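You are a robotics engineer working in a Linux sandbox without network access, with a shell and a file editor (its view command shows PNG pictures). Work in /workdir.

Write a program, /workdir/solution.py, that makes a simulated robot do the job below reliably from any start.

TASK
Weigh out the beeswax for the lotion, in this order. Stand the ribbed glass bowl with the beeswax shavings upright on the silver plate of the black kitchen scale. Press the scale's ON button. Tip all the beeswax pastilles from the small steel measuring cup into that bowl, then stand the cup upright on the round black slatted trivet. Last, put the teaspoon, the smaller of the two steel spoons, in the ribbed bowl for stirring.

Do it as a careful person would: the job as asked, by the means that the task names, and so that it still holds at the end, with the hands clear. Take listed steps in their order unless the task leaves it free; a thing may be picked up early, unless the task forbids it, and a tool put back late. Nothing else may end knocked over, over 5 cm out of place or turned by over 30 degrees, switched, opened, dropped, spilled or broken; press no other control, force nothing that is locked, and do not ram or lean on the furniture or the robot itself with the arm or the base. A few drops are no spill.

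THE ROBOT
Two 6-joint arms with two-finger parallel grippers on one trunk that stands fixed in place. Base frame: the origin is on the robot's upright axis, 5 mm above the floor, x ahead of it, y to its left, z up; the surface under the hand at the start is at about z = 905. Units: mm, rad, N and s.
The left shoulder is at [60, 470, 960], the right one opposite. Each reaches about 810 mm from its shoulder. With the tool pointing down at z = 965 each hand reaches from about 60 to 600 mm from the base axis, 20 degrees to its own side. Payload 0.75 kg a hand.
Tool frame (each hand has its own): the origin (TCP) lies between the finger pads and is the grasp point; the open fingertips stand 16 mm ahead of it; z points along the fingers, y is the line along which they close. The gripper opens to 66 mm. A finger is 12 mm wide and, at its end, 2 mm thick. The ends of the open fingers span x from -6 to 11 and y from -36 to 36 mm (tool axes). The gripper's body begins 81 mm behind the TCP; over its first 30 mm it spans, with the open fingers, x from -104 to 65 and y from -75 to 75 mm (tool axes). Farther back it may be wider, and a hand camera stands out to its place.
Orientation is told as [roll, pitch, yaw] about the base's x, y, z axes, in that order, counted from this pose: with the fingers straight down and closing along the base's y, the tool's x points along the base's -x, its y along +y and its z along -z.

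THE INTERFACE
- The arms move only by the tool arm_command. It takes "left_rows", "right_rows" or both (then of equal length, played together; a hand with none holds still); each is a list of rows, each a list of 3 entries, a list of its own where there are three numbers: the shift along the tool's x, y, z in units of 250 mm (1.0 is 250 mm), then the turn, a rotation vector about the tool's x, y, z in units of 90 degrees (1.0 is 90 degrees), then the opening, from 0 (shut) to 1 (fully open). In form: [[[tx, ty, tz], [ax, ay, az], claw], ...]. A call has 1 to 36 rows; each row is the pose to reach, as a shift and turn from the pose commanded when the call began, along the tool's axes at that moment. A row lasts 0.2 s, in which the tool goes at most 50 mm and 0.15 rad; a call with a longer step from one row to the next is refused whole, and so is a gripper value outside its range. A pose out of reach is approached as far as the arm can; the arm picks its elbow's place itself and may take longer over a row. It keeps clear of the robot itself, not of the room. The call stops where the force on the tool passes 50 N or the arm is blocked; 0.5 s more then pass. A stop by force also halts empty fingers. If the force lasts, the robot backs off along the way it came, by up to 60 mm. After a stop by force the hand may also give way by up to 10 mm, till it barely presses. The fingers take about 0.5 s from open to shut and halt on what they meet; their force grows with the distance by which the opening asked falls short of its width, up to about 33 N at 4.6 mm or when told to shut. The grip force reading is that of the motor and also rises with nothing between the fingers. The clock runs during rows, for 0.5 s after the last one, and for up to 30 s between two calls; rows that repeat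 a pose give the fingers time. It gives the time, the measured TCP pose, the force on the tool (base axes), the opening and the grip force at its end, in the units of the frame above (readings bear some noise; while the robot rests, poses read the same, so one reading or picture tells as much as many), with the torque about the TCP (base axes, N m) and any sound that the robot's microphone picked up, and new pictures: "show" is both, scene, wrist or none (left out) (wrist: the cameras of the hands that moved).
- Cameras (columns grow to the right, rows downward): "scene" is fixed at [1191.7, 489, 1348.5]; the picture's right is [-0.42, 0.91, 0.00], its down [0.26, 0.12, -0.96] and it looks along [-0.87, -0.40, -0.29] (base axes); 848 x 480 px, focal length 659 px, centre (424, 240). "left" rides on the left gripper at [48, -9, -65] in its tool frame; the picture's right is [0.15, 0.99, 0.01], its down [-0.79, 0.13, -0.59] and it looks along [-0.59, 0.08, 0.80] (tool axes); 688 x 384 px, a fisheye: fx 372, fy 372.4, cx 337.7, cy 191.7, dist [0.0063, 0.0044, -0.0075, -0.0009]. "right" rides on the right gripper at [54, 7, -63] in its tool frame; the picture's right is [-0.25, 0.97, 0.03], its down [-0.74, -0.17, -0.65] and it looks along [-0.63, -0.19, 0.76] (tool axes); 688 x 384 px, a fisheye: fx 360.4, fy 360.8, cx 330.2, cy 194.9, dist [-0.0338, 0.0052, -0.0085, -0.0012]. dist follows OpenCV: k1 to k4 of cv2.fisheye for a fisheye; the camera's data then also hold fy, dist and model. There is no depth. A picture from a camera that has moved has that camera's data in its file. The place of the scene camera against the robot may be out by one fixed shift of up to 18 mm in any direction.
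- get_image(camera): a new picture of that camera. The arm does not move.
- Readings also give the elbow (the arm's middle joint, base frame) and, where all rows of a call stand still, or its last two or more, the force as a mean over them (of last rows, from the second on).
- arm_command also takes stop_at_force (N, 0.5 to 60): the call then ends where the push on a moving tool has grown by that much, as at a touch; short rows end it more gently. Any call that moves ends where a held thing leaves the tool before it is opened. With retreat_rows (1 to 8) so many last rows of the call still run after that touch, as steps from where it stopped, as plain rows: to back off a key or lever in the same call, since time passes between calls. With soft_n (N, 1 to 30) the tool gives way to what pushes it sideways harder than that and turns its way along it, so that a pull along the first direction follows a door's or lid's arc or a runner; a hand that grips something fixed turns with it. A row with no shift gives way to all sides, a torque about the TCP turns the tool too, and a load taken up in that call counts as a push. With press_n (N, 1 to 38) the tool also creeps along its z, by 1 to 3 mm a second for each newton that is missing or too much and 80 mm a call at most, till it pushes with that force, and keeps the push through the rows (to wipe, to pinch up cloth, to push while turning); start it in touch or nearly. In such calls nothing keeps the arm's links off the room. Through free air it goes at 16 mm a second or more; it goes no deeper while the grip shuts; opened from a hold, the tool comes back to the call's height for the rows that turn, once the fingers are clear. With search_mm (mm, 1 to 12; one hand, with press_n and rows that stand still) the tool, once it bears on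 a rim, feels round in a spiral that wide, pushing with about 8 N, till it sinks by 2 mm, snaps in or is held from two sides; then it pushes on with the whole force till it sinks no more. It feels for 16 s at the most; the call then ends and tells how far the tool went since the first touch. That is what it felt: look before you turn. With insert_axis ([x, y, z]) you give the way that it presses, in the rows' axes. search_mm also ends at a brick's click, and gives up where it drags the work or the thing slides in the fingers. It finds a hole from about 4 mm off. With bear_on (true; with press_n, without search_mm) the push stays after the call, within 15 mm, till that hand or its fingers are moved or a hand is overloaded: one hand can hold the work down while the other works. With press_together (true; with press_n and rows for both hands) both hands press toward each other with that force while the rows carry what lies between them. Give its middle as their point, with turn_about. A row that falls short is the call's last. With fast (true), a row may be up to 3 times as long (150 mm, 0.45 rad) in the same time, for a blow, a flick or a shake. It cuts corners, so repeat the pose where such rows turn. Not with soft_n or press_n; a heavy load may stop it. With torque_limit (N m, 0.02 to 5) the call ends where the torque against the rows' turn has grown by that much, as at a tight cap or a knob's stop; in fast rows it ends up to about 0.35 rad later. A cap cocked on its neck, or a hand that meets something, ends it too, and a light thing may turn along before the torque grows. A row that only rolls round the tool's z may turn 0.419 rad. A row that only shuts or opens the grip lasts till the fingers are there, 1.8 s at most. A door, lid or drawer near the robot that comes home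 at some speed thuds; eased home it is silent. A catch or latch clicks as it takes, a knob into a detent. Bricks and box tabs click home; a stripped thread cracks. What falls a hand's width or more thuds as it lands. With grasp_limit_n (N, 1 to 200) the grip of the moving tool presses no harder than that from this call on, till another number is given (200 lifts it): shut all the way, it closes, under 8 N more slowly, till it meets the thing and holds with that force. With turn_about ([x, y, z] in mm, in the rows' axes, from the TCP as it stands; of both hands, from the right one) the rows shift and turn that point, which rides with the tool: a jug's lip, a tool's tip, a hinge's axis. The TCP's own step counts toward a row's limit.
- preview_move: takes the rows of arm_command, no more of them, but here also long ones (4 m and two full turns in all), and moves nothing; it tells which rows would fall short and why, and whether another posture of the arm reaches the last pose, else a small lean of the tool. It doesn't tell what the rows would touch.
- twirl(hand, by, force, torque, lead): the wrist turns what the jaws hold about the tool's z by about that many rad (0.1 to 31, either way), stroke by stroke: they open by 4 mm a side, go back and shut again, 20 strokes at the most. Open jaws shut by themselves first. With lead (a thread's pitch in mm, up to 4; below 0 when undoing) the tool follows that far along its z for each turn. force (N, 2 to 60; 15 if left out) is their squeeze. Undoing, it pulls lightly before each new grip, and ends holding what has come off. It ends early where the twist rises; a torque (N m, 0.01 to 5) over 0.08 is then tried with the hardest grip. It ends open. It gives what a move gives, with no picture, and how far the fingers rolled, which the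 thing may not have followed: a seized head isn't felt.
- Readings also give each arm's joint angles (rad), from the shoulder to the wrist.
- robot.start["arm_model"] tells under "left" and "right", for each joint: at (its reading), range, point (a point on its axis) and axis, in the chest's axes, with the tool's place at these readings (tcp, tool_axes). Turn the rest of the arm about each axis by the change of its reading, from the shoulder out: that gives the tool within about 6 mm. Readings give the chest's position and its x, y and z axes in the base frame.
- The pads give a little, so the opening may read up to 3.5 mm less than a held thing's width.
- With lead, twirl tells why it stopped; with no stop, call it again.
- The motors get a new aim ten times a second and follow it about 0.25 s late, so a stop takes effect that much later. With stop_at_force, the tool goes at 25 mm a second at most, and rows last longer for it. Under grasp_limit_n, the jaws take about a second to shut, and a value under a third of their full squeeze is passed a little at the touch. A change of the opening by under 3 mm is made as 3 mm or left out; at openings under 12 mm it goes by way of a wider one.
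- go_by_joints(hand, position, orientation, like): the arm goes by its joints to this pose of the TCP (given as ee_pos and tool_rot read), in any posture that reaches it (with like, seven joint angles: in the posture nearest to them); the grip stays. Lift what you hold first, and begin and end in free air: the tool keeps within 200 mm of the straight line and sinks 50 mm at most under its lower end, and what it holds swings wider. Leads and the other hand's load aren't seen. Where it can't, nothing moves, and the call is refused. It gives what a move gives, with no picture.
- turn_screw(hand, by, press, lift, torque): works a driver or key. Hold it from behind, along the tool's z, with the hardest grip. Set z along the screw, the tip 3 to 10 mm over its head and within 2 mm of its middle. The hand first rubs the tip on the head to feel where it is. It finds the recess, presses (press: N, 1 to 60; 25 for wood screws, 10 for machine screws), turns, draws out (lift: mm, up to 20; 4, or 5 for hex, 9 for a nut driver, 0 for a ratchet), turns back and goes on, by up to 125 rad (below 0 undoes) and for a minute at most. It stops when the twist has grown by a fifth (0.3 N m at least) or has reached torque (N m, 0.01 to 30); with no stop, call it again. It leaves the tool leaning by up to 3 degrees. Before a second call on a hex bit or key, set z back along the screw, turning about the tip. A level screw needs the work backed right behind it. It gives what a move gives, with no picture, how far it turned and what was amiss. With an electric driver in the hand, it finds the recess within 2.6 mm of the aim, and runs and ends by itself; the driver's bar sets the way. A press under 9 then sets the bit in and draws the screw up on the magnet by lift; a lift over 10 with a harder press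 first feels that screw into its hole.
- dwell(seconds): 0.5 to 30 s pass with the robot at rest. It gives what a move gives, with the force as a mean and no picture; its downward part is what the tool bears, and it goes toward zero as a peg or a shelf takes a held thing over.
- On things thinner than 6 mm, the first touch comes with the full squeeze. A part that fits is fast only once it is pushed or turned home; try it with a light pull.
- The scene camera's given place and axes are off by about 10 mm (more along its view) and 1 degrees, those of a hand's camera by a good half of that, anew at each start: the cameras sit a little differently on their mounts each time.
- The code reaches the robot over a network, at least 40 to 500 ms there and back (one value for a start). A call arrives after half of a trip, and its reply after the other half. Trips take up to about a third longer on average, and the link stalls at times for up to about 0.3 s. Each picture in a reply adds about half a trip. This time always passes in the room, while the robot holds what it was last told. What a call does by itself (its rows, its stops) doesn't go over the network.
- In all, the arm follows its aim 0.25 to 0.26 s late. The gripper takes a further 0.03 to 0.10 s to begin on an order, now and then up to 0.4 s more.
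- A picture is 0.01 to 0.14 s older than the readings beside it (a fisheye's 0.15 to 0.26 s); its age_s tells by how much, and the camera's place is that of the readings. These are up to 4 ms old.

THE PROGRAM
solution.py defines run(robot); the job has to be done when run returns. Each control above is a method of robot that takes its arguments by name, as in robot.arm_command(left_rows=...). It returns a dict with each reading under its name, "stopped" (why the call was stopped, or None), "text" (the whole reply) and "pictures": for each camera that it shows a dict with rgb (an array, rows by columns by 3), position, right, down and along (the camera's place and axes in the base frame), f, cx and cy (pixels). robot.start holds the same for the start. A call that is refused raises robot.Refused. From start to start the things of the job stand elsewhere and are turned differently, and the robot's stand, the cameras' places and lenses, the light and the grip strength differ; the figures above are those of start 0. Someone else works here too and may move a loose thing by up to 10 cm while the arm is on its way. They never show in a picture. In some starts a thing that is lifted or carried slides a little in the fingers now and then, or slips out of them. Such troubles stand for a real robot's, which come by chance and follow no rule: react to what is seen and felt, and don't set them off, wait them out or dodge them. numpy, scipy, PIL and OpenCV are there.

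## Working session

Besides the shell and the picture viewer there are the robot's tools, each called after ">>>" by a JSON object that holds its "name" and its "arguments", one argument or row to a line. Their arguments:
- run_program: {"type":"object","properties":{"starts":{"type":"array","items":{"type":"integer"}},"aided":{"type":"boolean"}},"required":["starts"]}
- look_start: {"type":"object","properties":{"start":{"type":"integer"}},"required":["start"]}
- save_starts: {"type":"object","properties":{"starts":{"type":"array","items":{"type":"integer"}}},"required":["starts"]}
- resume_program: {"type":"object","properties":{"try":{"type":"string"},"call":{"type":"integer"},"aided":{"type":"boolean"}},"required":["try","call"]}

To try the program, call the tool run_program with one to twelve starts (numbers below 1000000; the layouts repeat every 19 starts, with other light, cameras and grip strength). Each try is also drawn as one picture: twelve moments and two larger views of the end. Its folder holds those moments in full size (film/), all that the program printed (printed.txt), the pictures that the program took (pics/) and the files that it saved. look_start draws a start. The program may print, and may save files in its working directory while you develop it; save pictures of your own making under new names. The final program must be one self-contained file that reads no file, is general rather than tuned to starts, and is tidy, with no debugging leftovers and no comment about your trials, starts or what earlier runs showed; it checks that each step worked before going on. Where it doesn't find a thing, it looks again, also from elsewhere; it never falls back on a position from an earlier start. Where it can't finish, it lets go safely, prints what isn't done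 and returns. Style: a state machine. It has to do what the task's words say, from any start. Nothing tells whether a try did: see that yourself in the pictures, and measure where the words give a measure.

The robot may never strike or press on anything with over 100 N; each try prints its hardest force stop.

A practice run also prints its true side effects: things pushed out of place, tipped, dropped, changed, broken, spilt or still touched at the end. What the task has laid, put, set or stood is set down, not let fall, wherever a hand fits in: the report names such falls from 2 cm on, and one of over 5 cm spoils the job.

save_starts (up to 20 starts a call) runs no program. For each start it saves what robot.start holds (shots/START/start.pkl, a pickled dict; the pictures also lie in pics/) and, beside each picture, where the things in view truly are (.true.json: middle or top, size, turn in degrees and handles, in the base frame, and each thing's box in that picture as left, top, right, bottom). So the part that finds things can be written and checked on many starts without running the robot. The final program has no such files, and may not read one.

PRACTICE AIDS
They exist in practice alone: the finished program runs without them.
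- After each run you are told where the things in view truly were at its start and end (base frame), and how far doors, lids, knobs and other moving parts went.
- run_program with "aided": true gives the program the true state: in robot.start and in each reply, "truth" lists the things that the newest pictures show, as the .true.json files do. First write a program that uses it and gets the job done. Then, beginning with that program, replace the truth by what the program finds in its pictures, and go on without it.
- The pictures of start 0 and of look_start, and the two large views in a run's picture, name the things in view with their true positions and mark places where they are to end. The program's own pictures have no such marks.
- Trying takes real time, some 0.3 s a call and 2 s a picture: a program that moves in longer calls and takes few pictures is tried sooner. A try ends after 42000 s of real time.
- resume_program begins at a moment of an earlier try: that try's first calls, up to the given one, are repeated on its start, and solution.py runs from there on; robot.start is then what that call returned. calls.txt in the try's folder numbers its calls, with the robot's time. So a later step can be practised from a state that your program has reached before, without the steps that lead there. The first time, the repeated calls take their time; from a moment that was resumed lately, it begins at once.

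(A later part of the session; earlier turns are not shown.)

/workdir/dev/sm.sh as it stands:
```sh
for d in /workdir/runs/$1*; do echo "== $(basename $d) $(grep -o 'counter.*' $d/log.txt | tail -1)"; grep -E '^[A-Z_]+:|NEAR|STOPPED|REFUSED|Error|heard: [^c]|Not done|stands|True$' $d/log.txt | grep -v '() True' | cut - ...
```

>>> {"name": "run_program", "arguments": {
  "starts": [23,24,27,28,30,31,32]
}}

```text
start 23: the program ran to its end; ended at 812 s after 370 calls; force stops 0; side effects: teaspoon on the floor; teaspoon was dropped, not set down; picture: runs/021_start23/film.png
truly, at the start (base frame, mm): ribbed glass bowl middle [523.0, -1.0, 965.0], turned -86.0 degrees; scale plate top [401.0, 370.0, 939.0], turned -70.0 degrees; scale power button middle [315.0, 389.0, 939.0], slid to -0.0 (shut 0.0, open 2.0); measuring cup middle [670.0, 235.0, 946.0], turned -172.0 degrees; trivet top [433.0, 161.0, 938.0], turned 150.0 degrees; teaspoon middle [375.0, 21.0, 927.0], turned -159.0 degrees; kitchen scale middle [380.0, 363.0, 930.0], turned -70.0 degrees; spoon middle [435.0, -487.0, 929.0], turned 101.0 degrees; scale tare button middle [348.0, 301.0, 939.0], slid to -0.0 (shut 0.0, open 2.0); pot holder middle [401.0, 601.0, 926.0], turned -72.0 degrees; timer dial middle [550.0, -523.0, 968.0], turned to 0.0 degrees (shut 0.0, open 355.0); hot plate dial middle [587.0, 493.0, 987.0], turned to 0.0 degrees (shut 0.0, open 165.0); kitchen timer middle [550.0, -523.0, 937.0], turned -101.0 degrees; lavender bottle cap middle [444.0, -182.0, 981.0], turned -93.0 degrees; tea tree bottle cap middle [487.0, -203.0, 981.0], turned -83.0 degrees; lavender oil bottle middle [444.0, -182.0, 952.0], turned -93.0 degrees
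truly, at the end (base frame, mm): ribbed glass bowl middle [405.0, 368.0, 984.0], turned -80.0 degrees; scale power button middle [315.0, 389.0, 939.0], slid to -0.0 (shut 0.0, open 2.0); measuring cup middle [421.0, 201.0, 964.0], turned 105.0 degrees; trivet top [433.0, 161.0, 938.0], turned 150.0 degrees; teaspoon middle [259.0, -27.0, 39.0], turned 151.0 degrees; kitchen scale middle [380.0, 363.0, 930.0], turned -70.0 degrees; spoon middle [435.0, -487.0, 929.0], turned 101.0 degrees; scale tare button middle [348.0, 301.0, 939.0], slid to -0.0 (shut 0.0, open 2.0); pot holder middle [401.0, 601.0, 926.0], turned -72.0 degrees; timer dial middle [550.0, -523.0, 968.0], turned to 0.0 degrees (shut 0.0, open 355.0); hot plate dial middle [587.0, 493.0, 987.0], turned to 0.0 degrees (shut 0.0, open 165.0); kitchen timer middle [550.0, -523.0, 937.0], turned -101.0 degrees; lavender bottle cap middle [439.0, -186.0, 981.0], turned -93.0 degrees; tea tree bottle cap middle [487.0, -203.0, 981.0], turned -83.0 degrees; lavender oil bottle middle [439.0, -186.0, 952.0], turned -93.0 degrees; tea tree oil bottle middle [487.0, -203.0, 952.0], turned -83.0 degrees
truly, parts that move: scale power button slides from 0 (shut) to 2 (open) mm: -0 at the start, -0 to 1.5 on the way, -0 at the end; scale tare button slides from 0 (shut) to 2 (open) mm: -0 at the start, -0 to -0 on the way, -0 at the end; timer dial turns from 0 (shut) to 355 (open) degrees: 0 at the start, 0 to 0 on the way, 0 at the end; hot plate dial turns from 0 (shut) to 165 (open) degrees: 0 at the start, 0 to 0 on the way, 0 at the end; top island chest drawer slides from 0 (shut) to 475 (open) mm: 0 at the start, 0 to 0 on the way, 0 at the end; left beater turns from 0 (shut) to 360 (open) degrees: 0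 at the start, 0 to 0 on the way, 0 at the end
Not done: putting the teaspoon in the bowl
cpu 109

start 24: the program ran to its end; ended at 546 s after 311 calls; force stops 0; side effects: none; picture: runs/021_start24/film.png
truly, at the start (base frame, mm): ribbed glass bowl middle [527.0, -332.0, 955.0], turned -89.0 degrees; scale plate top [479.0, -152.0, 930.0], turned -90.0 degrees; scale power button middle [405.0, -105.0, 930.0], slid to -0.0 (shut 0.0, open 2.0); measuring cup middle [699.0, -247.0, 936.0], turned -121.0 degrees; trivet top [411.0, 83.0, 928.0], turned 154.0 degrees; teaspoon middle [383.0, -311.0, 917.0], turned 14.0 degrees; tea tree bottle cap middle [447.0, -542.0, 971.0], turned -61.0 degrees; lavender bottle cap middle [465.0, -496.0, 971.0], turned -71.0 degrees; coconut oil bowl middle [421.0, -416.0, 945.0], turned -89.0 degrees; coconut oil lump middle [405.0, -436.0, 921.0]; coconut oil lump middle [410.0, -404.0, 923.0]; coconut oil lump middle [433.0, -442.0, 922.0]; tea tree oil bottle middle [447.0, -542.0, 942.0], turned -61.0 degrees; lavender oil bottle middle [465.0, -496.0, 942.0], turned -71.0 degrees; coconut oil lump middle [443.0, -426.0, 923.0]; pot holder middle [440.0, 366.0, 916.0], turned -87.0 degrees
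truly, at the end (base frame, mm): ribbed glass bowl middle [475.0, -150.0, 975.0], turned -89.0 degrees; scale power button middle [405.0, -105.0, 930.0], slid to -0.0 (shut 0.0, open 2.0); measuring cup middle [422.0, 31.0, 954.0], turned -66.0 degrees; trivet top [411.0, 83.0, 928.0], turned 154.0 degrees; teaspoon middle [481.0, -133.0, 983.0], turned -99.0 degrees; tea tree bottle cap middle [447.0, -542.0, 971.0], turned -61.0 degrees; lavender bottle cap middle [465.0, -496.0, 971.0], turned -71.0 degrees; coconut oil bowl middle [421.0, -416.0, 945.0], turned -89.0 degrees; coconut oil lump middle [405.0, -436.0, 921.0]; coconut oil lump middle [410.0, -404.0, 923.0]; coconut oil lump middle [433.0, -442.0, 922.0]; tea tree oil bottle middle [447.0, -542.0, 942.0], turned -61.0 degrees; lavender oil bottle middle [465.0, -496.0, 942.0], turned -71.0 degrees; coconut oil lump middle [443.0, -426.0, 923.0]; pot holder middle [440.0, 366.0, 916.0], turned -87.0 degrees; shea butter bowl middle [560.0, -480.0, 945.0], turned -79.0 degrees
truly, parts that move: scale power button slides from 0 (shut) to 2 (open) mm: -0 at the start, -0 to 0.8 on the way, -0 at the end; hot plate dial turns from 0 (shut) to 165 (open) degrees: 0 at the start, 0 to 0 on the way, 0 at the end; timer dial turns from 0 (shut) to 355 (open) degrees: 0 at the start, 0 to 0 on the way, 0 at the end; scale tare button slides from 0 (shut) to 2 (open) mm: -0 at the start, -0 to -0 on the way, -0 at the end; top island chest drawer slides from 0 (shut) to 475 (open) mm: 0 at the start, 0 to 0 on the way, 0 at the end
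The job is done.
cpu 96

start 27: the program ran to its end; ended at 585 s after 311 calls; force stops 0; side effects: none; picture: runs/021_start27/film.png
truly, at the start (base frame, mm): ribbed glass bowl middle [558.0, -273.0, 947.0], turned -86.0 degrees; scale plate top [473.0, -93.0, 922.0], turned -89.0 degrees; scale power button middle [398.0, -47.0, 922.0], slid to -0.0 (shut 0.0, open 2.0); measuring cup middle [684.0, -114.0, 928.0], turned 6.0 degrees; trivet top [412.0, 138.0, 920.0], turned -18.0 degrees; teaspoon middle [405.0, -265.0, 909.0], turned 3.0 degrees; tea tree bottle cap middle [464.0, -469.0, 963.0], turned -63.0 degrees; tea tree oil bottle middle [464.0, -469.0, 934.0], turned -63.0 degrees; lavender bottle cap middle [508.0, -441.0, 963.0], turned -67.0 degrees; pot holder middle [427.0, 395.0, 908.0], turned -95.0 degrees; coconut oil bowl middle [458.0, -364.0, 937.0], turned -86.0 degrees; coconut oil lump middle [444.0, -385.0, 913.0]; coconut oil lump middle [446.0, -353.0, 915.0]; coconut oil lump middle [471.0, -389.0, 914.0]; lavender oil bottle middle [508.0, -441.0, 934.0], turned -67.0 degrees; coconut oil lump middle [481.0, -372.0, 915.0]
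truly, at the end (base frame, mm): ribbed glass bowl middle [476.0, -89.0, 967.0], turned -81.0 degrees; scale plate top [473.0, -93.0, 922.0], turned -89.0 degrees; scale power button middle [398.0, -47.0, 922.0], slid to -0.0 (shut 0.0, open 2.0); measuring cup middle [446.0, 141.0, 946.0], turned 20.0 degrees; trivet top [412.0, 138.0, 920.0], turned -18.0 degrees; teaspoon middle [494.0, -77.0, 978.0], turned -136.0 degrees; tea tree bottle cap middle [464.0, -469.0, 963.0], turned -63.0 degrees; lavender bottle cap middle [508.0, -441.0, 963.0], turned -67.0 degrees; tea tree oil bottle middle [464.0, -469.0, 934.0], turned -63.0 degrees; coconut oil bowl middle [458.0, -364.0, 937.0], turned -86.0 degrees; pot holder middle [427.0, 395.0, 908.0], turned -95.0 degrees; coconut oil lump middle [444.0, -385.0, 913.0]; coconut oil lump middle [446.0, -353.0, 915.0]; coconut oil lump middle [471.0, -389.0, 914.0]; lavender oil bottle middle [508.0, -441.0, 934.0], turned -67.0 degrees; coconut oil lump middle [481.0, -372.0, 915.0]
truly, parts that move: scale power button slides from 0 (shut) to 2 (open) mm: -0 at the start, -0 to 1.5 on the way, -0 at the end; hot plate dial turns from 0 (shut) to 165 (open) degrees: 0 at the start, 0 to 0 on the way, 0 at the end; timer dial turns from 0 (shut) to 355 (open) degrees: 0 at the start, 0 to 0 on the way, 0 at the end; scale tare button slides from 0 (shut) to 2 (open) mm: -0 at the start, -0 to -0 on the way, -0 at the end; top island chest drawer slides from 0 (shut) to 475 (open) mm: 0 at the start, 0 to 0 on the way, 0 at the end
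The job is done.
cpu 99

start 28: the program ran to its end; ended at 580 s after 305 calls; force stops 0; side effects: none; picture: runs/021_start28/film.png
truly, at the start (base frame, mm): ribbed glass bowl middle [535.0, -215.0, 961.0], turned -89.0 degrees; scale plate top [468.0, -21.0, 936.0], turned -86.0 degrees; scale power button middle [391.0, 20.0, 936.0], slid to -0.0 (shut 0.0, open 2.0); measuring cup middle [651.0, 33.0, 942.0], turned -124.0 degrees; trivet top [433.0, 177.0, 934.0], turned -86.0 degrees; teaspoon middle [391.0, -189.0, 923.0], turned 15.0 degrees; lavender bottle cap middle [435.0, -396.0, 977.0], turned -82.0 degrees; tea tree bottle cap middle [494.0, -455.0, 977.0], turned -61.0 degrees; lavender oil bottle middle [435.0, -396.0, 948.0], turned -82.0 degrees; pot holder middle [423.0, 468.0, 922.0], turned -66.0 degrees; tea tree oil bottle middle [494.0, -455.0, 948.0], turned -61.0 degrees; coconut oil bowl middle [429.0, -299.0, 951.0], turned -89.0 degrees; coconut oil lump middle [418.0, -286.0, 929.0]; spoon middle [407.0, -693.0, 925.0], turned 53.0 degrees; shea butter bowl middle [568.0, -362.0, 951.0], turned -79.0 degrees; shea butter lump middle [583.0, -380.0, 928.0]
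truly, at the end (base frame, mm): ribbed glass bowl middle [468.0, -16.0, 981.0], turned -60.0 degrees; scale plate top [468.0, -21.0, 936.0], turned -86.0 degrees; scale power button middle [391.0, 20.0, 936.0], slid to -0.0 (shut 0.0, open 2.0); measuring cup middle [457.0, 140.0, 960.0], turned -58.0 degrees; trivet top [433.0, 177.0, 934.0], turned -86.0 degrees; teaspoon middle [485.0, -6.0, 989.0], turned -153.0 degrees; lavender bottle cap middle [435.0, -396.0, 977.0], turned -82.0 degrees; tea tree bottle cap middle [494.0, -455.0, 977.0], turned -61.0 degrees; lavender oil bottle middle [435.0, -396.0, 948.0], turned -82.0 degrees; pot holder middle [423.0, 468.0, 922.0], turned -66.0 degrees; tea tree oil bottle middle [494.0, -455.0, 948.0], turned -61.0 degrees; coconut oil bowl middle [429.0, -299.0, 951.0], turned -89.0 degrees; coconut oil lump middle [414.0, -318.0, 927.0]; coconut oil lump middle [441.0, -324.0, 928.0]; coconut oil lump middle [418.0, -286.0, 929.0]; coconut oil lump middle [452.0, -308.0, 929.0]
truly, parts that move: scale power button slides from 0 (shut) to 2 (open) mm: -0 at the start, -0 to 0.7 on the way, -0 at the end; hot plate dial turns from 0 (shut) to 165 (open) degrees: 0 at the start, 0 to 0 on the way, 0 at the end; scale tare button slides from 0 (shut) to 2 (open) mm: -0 at the start, -0 to -0 on the way, -0 at the end; timer dial turns from 0 (shut) to 355 (open) degrees: 0 at the start, 0 to 0 on the way, 0 at the end; top island chest drawer slides from 0 (shut) to 475 (open) mm: 0 at the start, 0 to 0 on the way, 0 at the end
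The job is done.
cpu 93

start 30: the program ran to its end; ended at 473 s after 258 calls; force stops 0; side effects: none; picture: runs/021_start30/film.png
truly, at the start (base frame, mm): ribbed glass bowl middle [497.0, -34.0, 952.0], turned -84.0 degrees; scale plate top [422.0, 121.0, 926.0], turned -74.0 degrees; scale power button middle [338.0, 146.0, 926.0], slid to -0.0 (shut 0.0, open 2.0); measuring cup middle [619.0, 203.0, 933.0], turned 59.0 degrees; trivet top [332.0, 353.0, 925.0], turned -109.0 degrees; teaspoon middle [352.0, -27.0, 914.0], turned 19.0 degrees; pot holder middle [335.0, 563.0, 913.0], turned -91.0 degrees; trivet middle [332.0, 353.0, 916.0], turned -109.0 degrees; spoon middle [408.0, -524.0, 915.0], turned 84.0 degrees; tea tree bottle cap middle [417.0, -259.0, 967.0], turned -94.0 degrees; hot plate dial middle [548.0, 462.0, 974.0], turned to 0.0 degrees (shut 0.0, open 165.0); timer dial middle [538.0, -555.0, 954.0], turned to 0.0 degrees (shut 0.0, open 355.0); tea tree oil bottle middle [417.0, -259.0, 938.0], turned -94.0 degrees; kitchen timer middle [538.0, -555.0, 924.0], turned -99.0 degrees; lavender bottle cap middle [457.0, -216.0, 967.0], turned -46.0 degrees; lavender oil bottle middle [457.0, -216.0, 938.0], turned -46.0 degrees
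truly, at the end (base frame, mm): ribbed glass bowl middle [428.0, 117.0, 971.0], turned -82.0 degrees; scale plate top [422.0, 121.0, 926.0], turned -74.0 degrees; scale power button middle [338.0, 146.0, 926.0], slid to -0.0 (shut 0.0, open 2.0); measuring cup middle [296.0, 370.0, 951.0], turned 152.0 degrees; trivet top [332.0, 353.0, 925.0], turned -109.0 degrees; teaspoon middle [444.0, 95.0, 987.0], turned 131.0 degrees; pot holder middle [335.0, 563.0, 913.0], turned -91.0 degrees; trivet middle [332.0, 353.0, 916.0], turned -109.0 degrees; spoon middle [408.0, -524.0, 915.0], turned 84.0 degrees; tea tree bottle cap middle [417.0, -259.0, 967.0], turned -94.0 degrees; hot plate dial middle [548.0, 462.0, 974.0], turned to 0.0 degrees (shut 0.0, open 165.0); timer dial middle [538.0, -555.0, 954.0], turned to 0.0 degrees (shut 0.0, open 355.0); tea tree oil bottle middle [417.0, -259.0, 938.0], turned -94.0 degrees; kitchen timer middle [538.0, -555.0, 924.0], turned -99.0 degrees; lavender bottle cap middle [457.0, -216.0, 967.0], turned -46.0 degrees; lavender oil bottle middle [457.0, -216.0, 938.0], turned -46.0 degrees
truly, parts that move: scale power button slides from 0 (shut) to 2 (open) mm: -0 at the start, -0 to 1.3 on the way, -0 at the end; hot plate dial turns from 0 (shut) to 165 (open) degrees: 0 at the start, 0 to 0 on the way, 0 at the end; timer dial turns from 0 (shut) to 355 (open) degrees: 0 at the start, 0 to 0 on the way, 0 at the end; scale tare button slides from 0 (shut) to 2 (open) mm: -0 at the start, -0 to -0 on the way, -0 at the end
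The job is done.
cpu 82

start 31: the program ran to its end; ended at 502 s after 266 calls; force stops 0; side effects: none; picture: runs/021_start31/film.png
truly, at the start (base frame, mm): ribbed glass bowl middle [445.0, -59.0, 953.0], turned -92.0 degrees; scale plate top [386.0, 104.0, 928.0], turned -101.0 degrees; scale power button middle [322.0, 164.0, 928.0], slid to -0.0 (shut 0.0, open 2.0); measuring cup middle [576.0, 136.0, 934.0], turned 165.0 degrees; trivet top [336.0, 373.0, 926.0], turned 18.0 degrees; teaspoon middle [299.0, -27.0, 916.0], turned 12.0 degrees; spoon middle [295.0, -527.0, 917.0], turned 69.0 degrees; tea tree bottle cap middle [393.0, -321.0, 969.0], turned -70.0 degrees; trivet middle [336.0, 373.0, 917.0], turned 18.0 degrees; timer dial middle [418.0, -581.0, 956.0], turned to 0.0 degrees (shut 0.0, open 355.0); kitchen timer middle [418.0, -581.0, 926.0], turned -107.0 degrees; tea tree oil bottle middle [393.0, -321.0, 940.0], turned -70.0 degrees; pot holder middle [384.0, 615.0, 914.0], turned -79.0 degrees; lotion jar lid middle [529.0, -483.0, 955.0], turned -52.0 degrees; lavender bottle cap middle [358.0, -229.0, 969.0], turned -94.0 degrees; hot plate dial middle [560.0, 426.0, 976.0], turned to 0.0 degrees (shut 0.0, open 165.0)
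truly, at the end (base frame, mm): ribbed glass bowl middle [388.0, 97.0, 973.0], turned -89.0 degrees; scale plate top [386.0, 104.0, 928.0], turned -101.0 degrees; scale power button middle [322.0, 164.0, 928.0], slid to -0.0 (shut 0.0, open 2.0); measuring cup middle [360.0, 400.0, 952.0], turned 50.0 degrees; trivet top [336.0, 373.0, 926.0], turned 18.0 degrees; teaspoon middle [400.0, 83.0, 981.0], turned 127.0 degrees; spoon middle [295.0, -527.0, 917.0], turned 69.0 degrees; tea tree bottle cap middle [393.0, -321.0, 969.0], turned -70.0 degrees; timer dial middle [418.0, -581.0, 956.0], turned to 0.0 degrees (shut 0.0, open 355.0); trivet middle [336.0, 373.0, 917.0], turned 18.0 degrees; kitchen timer middle [418.0, -581.0, 926.0], turned -107.0 degrees; tea tree oil bottle middle [393.0, -321.0, 940.0], turned -70.0 degrees; pot holder middle [384.0, 615.0, 914.0], turned -79.0 degrees; lotion jar lid middle [529.0, -483.0, 955.0], turned -52.0 degrees; lavender bottle cap middle [358.0, -229.0, 969.0], turned -94.0 degrees; hot plate dial middle [560.0, 426.0, 976.0], turned to 0.0 degrees (shut 0.0, open 165.0)
truly, parts that move: scale power button slides from 0 (shut) to 2 (open) mm: -0 at the start, -0 to 1.5 on the way, -0 at the end; timer dial turns from 0 (shut) to 355 (open) degrees: 0 at the start, 0 to 0 on the way, 0 at the end; hot plate dial turns from 0 (shut) to 165 (open) degrees: 0 at the start, 0 to 0 on the way, 0 at the end; scale tare button slides from 0 (shut) to 2 (open) mm: -0 at the start, -0 to -0 on the way, -0 at the end; left beater turns from 0 (shut) to 360 (open) degrees: 0 at the start, 0 to 0 on the way, 0 at the end; right beater turns from 0 (shut) to 360 (open) degrees: -0 at the start, -0 to -0 on the way, -0 at the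 end; mixer switch slides from 0 (shut) to 9 (open) mm: -0 at the start, -0 to -0 on the way, -0 at the end
The job is done.
cpu 86

start 32: the program ran to its end; ended at 521 s after 265 calls; force stops 0; side effects: none; picture: runs/021_start32/film.png
truly, at the start (base frame, mm): ribbed glass bowl middle [493.0, -45.0, 956.0], turned -84.0 degrees; scale plate top [418.0, 134.0, 931.0], turned -95.0 degrees; scale power button middle [348.0, 187.0, 931.0], slid to -0.0 (shut 0.0, open 2.0); measuring cup middle [625.0, 305.0, 937.0], turned 31.0 degrees; trivet top [349.0, 387.0, 929.0], turned 16.0 degrees; teaspoon middle [346.0, -19.0, 918.0], turned -156.0 degrees; trivet middle [349.0, 387.0, 920.0], turned 16.0 degrees; spoon middle [408.0, -537.0, 920.0], turned 78.0 degrees; pot holder middle [325.0, 622.0, 917.0], turned -98.0 degrees; tea tree bottle cap middle [470.0, -296.0, 972.0], turned -81.0 degrees; hot plate dial middle [547.0, 450.0, 979.0], turned to 0.0 degrees (shut 0.0, open 165.0); lavender bottle cap middle [425.0, -242.0, 972.0], turned -88.0 degrees; timer dial middle [532.0, -566.0, 959.0], turned to 0.0 degrees (shut 0.0, open 355.0); tea tree oil bottle middle [470.0, -296.0, 943.0], turned -81.0 degrees; lavender oil bottle middle [425.0, -242.0, 943.0], turned -88.0 degrees; kitchen timer middle [532.0, -566.0, 928.0], turned -99.0 degrees
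truly, at the end (base frame, mm): ribbed glass bowl middle [411.0, 131.0, 976.0], turned -88.0 degrees; scale plate top [418.0, 134.0, 931.0], turned -95.0 degrees; scale power button middle [348.0, 187.0, 931.0], slid to -0.0 (shut 0.0, open 2.0); measuring cup middle [371.0, 349.0, 955.0], turned -58.0 degrees; trivet top [349.0, 387.0, 929.0], turned 16.0 degrees; teaspoon middle [422.0, 145.0, 984.0], turned -128.0 degrees; trivet middle [349.0, 387.0, 920.0], turned 16.0 degrees; spoon middle [408.0, -537.0, 920.0], turned 78.0 degrees; pot holder middle [325.0, 622.0, 917.0], turned -98.0 degrees; hot plate dial middle [547.0, 450.0, 979.0], turned to 0.0 degrees (shut 0.0, open 165.0); tea tree bottle cap middle [470.0, -296.0, 972.0], turned -81.0 degrees; timer dial middle [532.0, -566.0, 959.0], turned to 0.0 degrees (shut 0.0, open 355.0); lavender bottle cap middle [425.0, -242.0, 972.0], turned -88.0 degrees; tea tree oil bottle middle [470.0, -296.0, 943.0], turned -81.0 degrees; kitchen timer middle [532.0, -566.0, 928.0], turned -99.0 degrees; lavender oil bottle middle [425.0, -242.0, 943.0], turned -88.0 degrees
truly, parts that move: scale power button slides from 0 (shut) to 2 (open) mm: -0 at the start, -0 to 0.7 on the way, -0 at the end; hot plate dial turns from 0 (shut) to 165 (open) degrees: 0 at the start, 0 to 0 on the way, 0 at the end; timer dial turns from 0 (shut) to 355 (open) degrees: 0 at the start, 0 to 0 on the way, 0 at the end; scale tare button slides from 0 (shut) to 2 (open) mm: -0 at the start, -0 to -0 on the way, -0 at the end
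The job is done.
cpu 85
```

```bash
cd /workdir/dev; sh sm.sh 021
```

```text
== 021_start23 counter 918.2 misfit 0.30 cross 1/33
182   NEAR convey/line/follow held-bowl 6 (80,18)
TAKE_TEASPOON: the teaspoon is not where it was
   call 262 heard: thud, thud
TAKE_TEASPOON: the teaspoon has turned up elsewhere
TAKE_TEASPOON: the teaspoon is not where it was
TAKE_TEASPOON: the teaspoon is not where it was
TAKE_TEASPOON: the teaspoon is not where it was
TAKE_TEASPOON: the right hand has not arrived where it was sent
Not done: putting the teaspoon in the bowl
bowl left/37 c0.2 k104;u 0.53 [3 2 -0];[7 -6 1];cup left/40 c1.9 k68;u 0.58 [-2 2 2];pourway tip -100 lee 28 (was 12) c3.3;[-1 -2 -0];teaspoon left/6 c0.5 k146;u 0.05 [2 1 -0];teaspoon left/20 c2.6 k79;u 0.53 [3 0 -1];teaspoon right/40 c19.9 k17;teaspoon right/40 c16.2 k20;teaspoon right/40 c19.8 k18;teaspoon right/40 c16.1 k21;
== 021_start24 counter 910.9 misfit 0.32 cross 9/38
95   NEAR convey/line/follow held-plain bowl 14 (19,21)
bowl right/15 c0.0 k96;u 0.65 [-1 1 1];[-1 2 0];cup right/50 c0.8 k69;u 0.49 [-0 1 -2];cup right/35 c0.4 k44;u 0.59 [-3 -0 2];pourway tip -103 lee 28 (was 36) c2.9;[-8 -13 -0];teaspoon right/0 c0.9 k68;u 0.67 [-1 0 2];spoon score 0.57;[-0 2 0];[-8 -13 -0];
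== 021_start27 counter 900.9 misfit 0.32 cross 14/56
100   NEAR convey/line/follow held-plain bowl 12 (15,29)
bowl right/17 c0.0 k98;u 0.66 [-0 3 0];[5 4 1];cup right/35 c3.3 k45;u 0.56 [-0 -2 2];pourway tip 132 lee 28 (was 24) c3.5;cup right/50 c0.5 k33;u 0.58 [1 1 0];[-6 -12 0];teaspoon right/0 c0.5 k51;u 0.57 [1 0 -1];spoon score 0.64;[7 4 1];[-4 -12 -0];
== 021_start28 counter 915.6 misfit 0.29 cross 6/36
210   NEAR convey/line/follow held-bowl 4 (26,78)
226   NEAR convey/line/follow held-bowl 14 (81,19)
bowl right/24 c0.0 k94;u 0.62 [-1 -1 1];[2 5 1];cup left/50 c3.5 k16;u 0.49 [-0 2 -1];cup left/35 c0.3 k35;u 0.54 [-1 1 2];pourway tip 165 lee 40 (was 36) c5.9;[2 -1 -0];teaspoon right/10 c0.3 k114;u 0.65 [3 1 -3];spoon score 0.55;[4 5 0];[3 0 -0];
== 021_start30 counter 903.0 misfit 0.30 cross 12/63
bowl left/37 c0.3 k106;u 0.40 [-0 -1 1];[9 -4 1];cup left/35 c0.4 k123;u 0.65 [-2 2 2];pourway tip 117 lee 24 (was 24) c2.4;[0 -2 -0];teaspoon left/12 c1.3 k163;u 0.69 [-1 -2 -3];spoon score 0.61;[10 -3 0];[2 -2 -0];
== 021_start31 counter 908.2 misfit 0.30 cross 8/54
bowl left/33 c0.2 k171;u 0.41 [-0 1 -0];[3 -5 1];cup left/35 c0.3 k109;u 0.49 [-1 1 2];pourway tip -96 lee 24 (was 24) c1.9;[-4 -6 -0];teaspoon left/12 c0.3 k96;u 0.65 [-0 -0 -2];spoon score 0.69;[5 -7 0];[-2 -5 -0];
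== 021_start32 counter 912.6 misfit 0.34 cross 7/43
bowl left/37 c0.4 k105;u 0.41 [1 -1 1];[-4 -3 0];cup left/20 c0.0 k42;u 0.60 [-3 1 4];pourway tip 98 lee 28 (was 24) c3.5;[-1 -4 0];teaspoon left/12 c0.6 k175;u 0.38 [-0 -1 -1];spoon score 0.71;[-4 -2 0];[-1 -0 0];
```

```bash
cd /workdir && wc -l dev/src/*.py && cat dev/src/i_job.py
```

```text
  129 dev/src/a_base.py
  250 dev/src/b_arm.py
  148 dev/src/c_view.py
  123 dev/src/d_calib.py
  116 dev/src/e_room.py
  179 dev/src/f_find.py
  281 dev/src/g_plan.py
  195 dev/src/h_eyes.py
  323 dev/src/i_job.py
 1744 total
# ------------------------------------------------------------------- the job

class State(Enum):
    SURVEY = auto()
    TAKE_BOWL = auto()
    STAND_BOWL = auto()
    CHECK_BOWL = auto()
    SWITCH_ON = auto()
    TAKE_CUP = auto()
    POUR = auto()
    TAKE_EMPTY_CUP = auto()
    STAND_CUP = auto()
    CHECK_CUP = auto()
    TAKE_TEASPOON = auto()
    LAY_TEASPOON = auto()
    CHECK_TEASPOON = auto()
    REVIEW = auto()
    DONE = auto()


# The parts of the task in their order, by the states with which they begin.
PARTS = {State.TAKE_BOWL: "standing the ribbed bowl on the scale",
         State.SWITCH_ON: "switching the scale on",
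         State.TAKE_CUP: "tipping all the pastilles into the bowl",
         State.TAKE_EMPTY_CUP: "standing the cup on the trivet",
         State.TAKE_TEASPOON: "putting the teaspoon in the bowl"}
# The states that begin with a thing in the hand, and where to go on if it is lost.
AFTER_LOSS = {State.STAND_BOWL: State.CHECK_BOWL, State.POUR: State.TAKE_CUP,
              State.STAND_CUP: State.CHECK_CUP, State.LAY_TEASPOON: State.CHECK_TEASPOON}
MOST_VISITS = 6  # to any one state
ON_PLATE, ON_TRIVET = 18.0, 35.0  # how far off their middles the bowl and the cup may stand
HELD_GAP = (0.6, 14.0)  # openings that tell of a wall or a handle between the shut fingers


@dataclass
class Hold:
    arm: Arm
    name: str
    grip: np.ndarray  # as last seen
    first_grip: np.ndarray  # as planned
    origin: np.ndarray  # the pose from which the thing was taken


class Job:
    """The state machine: each state is a method that returns the next state."""

    def __init__(self, robot):
        self.troubles = (Retry, robot.Refused)
        self.arms = [Arm(robot, side) for side in SIDES]
        self.room = Room()
        self.eyes = Eyes(robot, self.arms, self.room)
        self.hold = None
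        self.done = dict.fromkeys(PARTS, False)

    def run(self):
        state, visits = State.SURVEY, Counter()
        while state is not State.DONE and visits[state] < MOST_VISITS:
            visits[state] += 1
            try:
                state = getattr(self, state.name.lower())()
            except self.troubles as trouble:
                print(f"{state.name}: {trouble}")
                state = self.recover(state)
        self.withdraw()
        undone = [words for part, words in PARTS.items() if not self.done[part]] or ["the last check"]
        print("The job is done." if state is State.DONE else "Not done: " + "; ".join(undone))

    def next_part(self, otherwise=State.REVIEW):
        return next((part for part in PARTS if not self.done[part]), otherwise)

    def recover(self, state):
        """Repeat the state, unless a thing has left the fingers or an earlier part has come undone."""
        if self.hold and self.hold.arm.gap < HELD_GAP[0]:
            with suppress(*self.troubles):
                self.let_go()
        if self.hold:
            return state
        return self.next_part() if state in PARTS else AFTER_LOSS.get(state, state)

    def withdraw(self):
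        """Put back what is still held, and take both hands clear."""
        for step in (self.put_back, self.swing_back, self.set_down_here, self.eyes.park):
            with suppress(*self.troubles):
                step()

    # States

    def survey(self):
        self.eyes.survey()
        return State.TAKE_BOWL

    def take_bowl(self):
        self.take("bowl", "scale")
        return State.STAND_BOWL

    def stand_bowl(self):
        return State.CHECK_BOWL if self.stand_on("scale") else State.TAKE_BOWL

    def check_bowl(self):
        self.done[State.TAKE_BOWL] = self.stands_on("bowl", "scale", 0.7 * ON_PLATE)
        return self.next_part()

    def switch_on(self):
        self.done[State.SWITCH_ON] = self.eyes.scale_is_on()
        if self.done[State.SWITCH_ON]:
            return self.next_part()
        arm = min(self.arms, key=lambda one: press_options(one, self.room)[1].min())
        press = cheapest(press_options(arm, self.room), "to the ON button")
        press = self.approach(arm, "scale", inverse(self.room.poses["scale"]) @ press, 0)
        arm.line(shift(12 * Z) @ press, step=10)
        arm.settle()
        for depth in np.arange(-6, 17, 2):
            arm.line(shift(-depth * Z) @ press, step=3)
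            if "click" in arm.heard or arm.lag > 9:
                break
        arm.line(shift(-1.5 * Z) @ arm.target, step=3)
        arm.line(shift(14 * Z) @ press, step=7)
        arm.line(arm.target @ shift(-50 * Z))
        return State.SWITCH_ON

    def take_cup(self):
        self.put_back()
        self.eyes.watch("trivet")
        self.take("cup", "bowl")
        return State.POUR

    def pour(self):
        arm, grip = self.hold.arm, self.hold.grip
        way = cheapest(pour_options(arm, self.room, grip), "to pour")
        self.convey(pour_poses(arm, self.room.poses["bowl"], grip, way, np.zeros(())))
        if self.eyes.has_moved("bowl"):
            return State.TAKE_CUP
        grip = self.hold.grip
        way = cheapest(pour_options(arm, self.room, grip, way), "to pour")
        tilts = np.r_[0:80 * DEG:5 * DEG, 80 * DEG:POUR_TILT:2 * DEG]
        shakes = POUR_TILT - np.array([0, 0, 0, 0, 5, 0, 5, 0, 5, 0, 0, 0, 0]) * DEG
        cups = pour_poses(arm, self.room.poses["bowl"], grip, way, np.r_[tilts, shakes, POUR_TILT:0:24j])
        arm.follow(cups @ grip)
        self.done[State.TAKE_CUP] = True
        if onward_cost(arm, self.room, "cup", "trivet", self.hold.first_grip) < NO_WAY:
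            return State.STAND_CUP
        return State.TAKE_EMPTY_CUP

    def take_empty_cup(self):
        self.take("cup", "trivet")
        return State.STAND_CUP

    def stand_cup(self):
        return State.CHECK_CUP if self.stand_on("trivet") else State.TAKE_EMPTY_CUP

    def check_cup(self):
        self.done[State.TAKE_EMPTY_CUP] = self.stands_on("cup", "trivet", 0.7 * ON_TRIVET)
        self.done[State.TAKE_CUP] = self.eyes.cup_is_empty()
        return self.next_part()

    def take_teaspoon(self):
        self.take("teaspoon", "bowl")
        return State.LAY_TEASPOON

    def lay_teaspoon(self):
        arm = self.hold.arm
        goal = cheapest(spoon_options(arm, self.room, self.hold.grip), "into the bowl")
        arm.follow(cheapest(inland_options(arm, self.room, "teaspoon", self.hold.grip), "off the counter's edge"))
        arm.travel(lifted(arm, goal, 65) @ self.hold.grip, self.room.counter + 190)
        self.check_hold()
        if self.eyes.has_moved("bowl"):
            return State.TAKE_TEASPOON
        self.set_down(goal, margin=14)
        return State.CHECK_TEASPOON

    def check_teaspoon(self):
        self.done[State.TAKE_TEASPOON] = self.eyes.spoon_is_in_bowl()
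        return self.next_part()

    def review(self):
        self.done[State.TAKE_BOWL] = self.stands_on("bowl", "scale", ON_PLATE)
        self.done[State.SWITCH_ON] = self.eyes.scale_is_on()
        self.done[State.TAKE_EMPTY_CUP] = self.stands_on("cup", "trivet", ON_TRIVET)
        return self.next_part(otherwise=State.DONE)

    # Handling

    def take(self, name, target):
        """Pick a thing up, after shifting it to a better place if need be."""
        self.put_back()
        for shifts_left in (2, 1, 0):
            self.eyes.locate(name, choose_grip(self.arms, self.room, name, target)[0])
            arm, grip, cost = choose_grip(self.arms, self.room, name, target)
            if cost < 6 or not shifts_left:
                break
            mover, hold, spot, cost_there = choose_relay(self.arms, self.room, name, target)
            if cost_there + 1.5 > cost:
                break
            self.grasp(mover, name, hold)
            self.set_down(self.bring_over(spot))
        if arm is None:
            raise Retry(f"there is no way to take the {name}")
        self.eyes.watch(target, arm)
        if target == "bowl" and self.offset("bowl", "scale") > ON_PLATE:
            self.done[State.TAKE_BOWL] = self.stands_on("bowl", "scale", ON_PLATE)
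            raise Retry("the bowl has shifted")
        self.grasp(arm, name, grip)

    def approach(self, arm, name, grip, opening):
        """Look at a thing once more and go to just short of a grip; gives the tool's pose in that grip."""
        self.eyes.confirm(name, arm, grip)
        tool = self.room.poses[name] @ grip
        arm.set_opening(opening)
        arm.travel(lifted(arm, tool @ shift(-60 * Z), 12), self.room.counter + 140)
        arm.come_to_rest()
        return tool

    def grasp(self, arm, name, grip):
        for _ in range(2):
            tool = self.approach(arm, name, grip, JAW[name])
            arm.line(lifted(arm, tool, 36))
            arm.come_to_rest()
            if self.eyes.is_under(name, arm):
                break
        arm.line(tool, step=7)
        blocked = arm.lag > 7
        if not blocked:
            arm.settle(rounds=2)
            arm.set_opening(12)
            arm.set_opening(0)
        if blocked or not HELD_GAP[0] < arm.gap < HELD_GAP[1]:
            arm.set_opening(JAW[name])
            arm.line(lifted(arm, tool, HOVER), step=10)
            raise Retry(f"the fingers missed the {name}")
        self.hold = Hold(arm, name, grip, grip, self.room.poses[name])
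        arm.load = MASS[name]
        arm.line(lifted(arm, tool, 22), step=6)
        self.check_hold()

    def check_hold(self):
        """See how the thing now sits in the fingers."""
        hold = self.hold
        if hold.arm.gap < HELD_GAP[0]:
            raise Retry(f"the {hold.name} has left the fingers")
        hold.grip = self.eyes.grip_on(hold.name, hold.arm, (hold.grip, hold.first_grip))
        self.room.poses[hold.name] = hold.arm.pose @ inverse(hold.grip)

    def convey(self, goal):
        arm, grip = self.hold.arm, self.hold.grip
        poses = cheapest(carry_options(arm, self.room, self.hold.name, grip, goal), f"to carry the {self.hold.name}")
        arm.line(poses[0], step=14, grip=grip)
        arm.anchor()
        arm.come_to_rest()
        arm.follow(poses @ grip)
        arm.line(goal, step=14, grip=grip)
        self.check_hold()

    def bring_over(self, goal):
        """Carry the held thing to just over a goal; gives the pose in which to set it down there."""
        def resting():
            options = rest_options(hold.arm, self.room, hold.name, goal, hold.grip, hold.first_grip)
            return cheapest(options, f"to set the {hold.name} down")

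        hold = self.hold
        self.convey(shift(14 * Z) @ resting())
        return resting()

    def set_down(self, goal, margin=6):
        """Lower the held thing by touch, within a margin of the goal's height, and let go."""
        arm, grip = self.hold.arm, self.hold.grip
        arm.line(shift((margin + 2) * Z) @ goal, step=8, grip=grip)
        arm.settle()
        for height in np.arange(margin - 2, -margin - 5, -3):
            arm.line(shift(height * Z) @ goal, step=4, grip=grip)
            if arm.lag > 3:
                break
        self.let_go()

    def let_go(self):
        hold, self.hold = self.hold, None
        arm = hold.arm
        self.room.poses[hold.name] = arm.pose @ inverse(hold.grip)
        arm.load = 0.0
        arm.line(arm.target, opening=arm.gap + 7)
        arm.set_opening(0.8 * JAW[hold.name])
        arm.line(lifted(arm, arm.target, HOVER), step=9)

    def put_back(self):
        if self.hold:
            self.set_down(self.bring_over(self.hold.origin))

    def swing_back(self):
        """Put a thing back where there is no level way for it."""
        if self.hold:
            hold = self.hold
            hold.arm.travel(lifted(hold.arm, hold.origin, 25) @ hold.first_grip, self.room.counter + 170)
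            self.set_down(hold.origin @ hold.first_grip @ inverse(hold.grip), margin=14)

    def set_down_here(self):
        if self.hold:
            here = self.hold.arm.target @ inverse(self.hold.grip)
            half = (here[2, 3] - self.room.counter) / 2
            self.set_down(shift(-half * Z) @ here, margin=half)

    def stand_on(self, support):
        """Stand the held vessel on a support, unless that has been moved; gives whether it did."""
        hold = self.hold
        self.check_hold()
        options = stand_options(hold.arm, self.room, hold.name, support, hold.first_grip)
        goal = self.bring_over(cheapest(options, f"onto the {support}"))
        if self.eyes.has_moved(support):
            return False
        self.set_down(goal)
        return True

    def offset(self, name, support):
        return norm(place_of(self.room.poses[name] - self.room.poses[support]))

    def stands_on(self, name, support, tolerance):
        self.eyes.locate_pair(name, support)
        offset = self.offset(name, support)
        if offset > tolerance:
            print(f"The {name} stands {offset:.0f} mm off the middle of the {support}.")
        return offset <= tolerance


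def run(robot):
    Job(robot).run()
```

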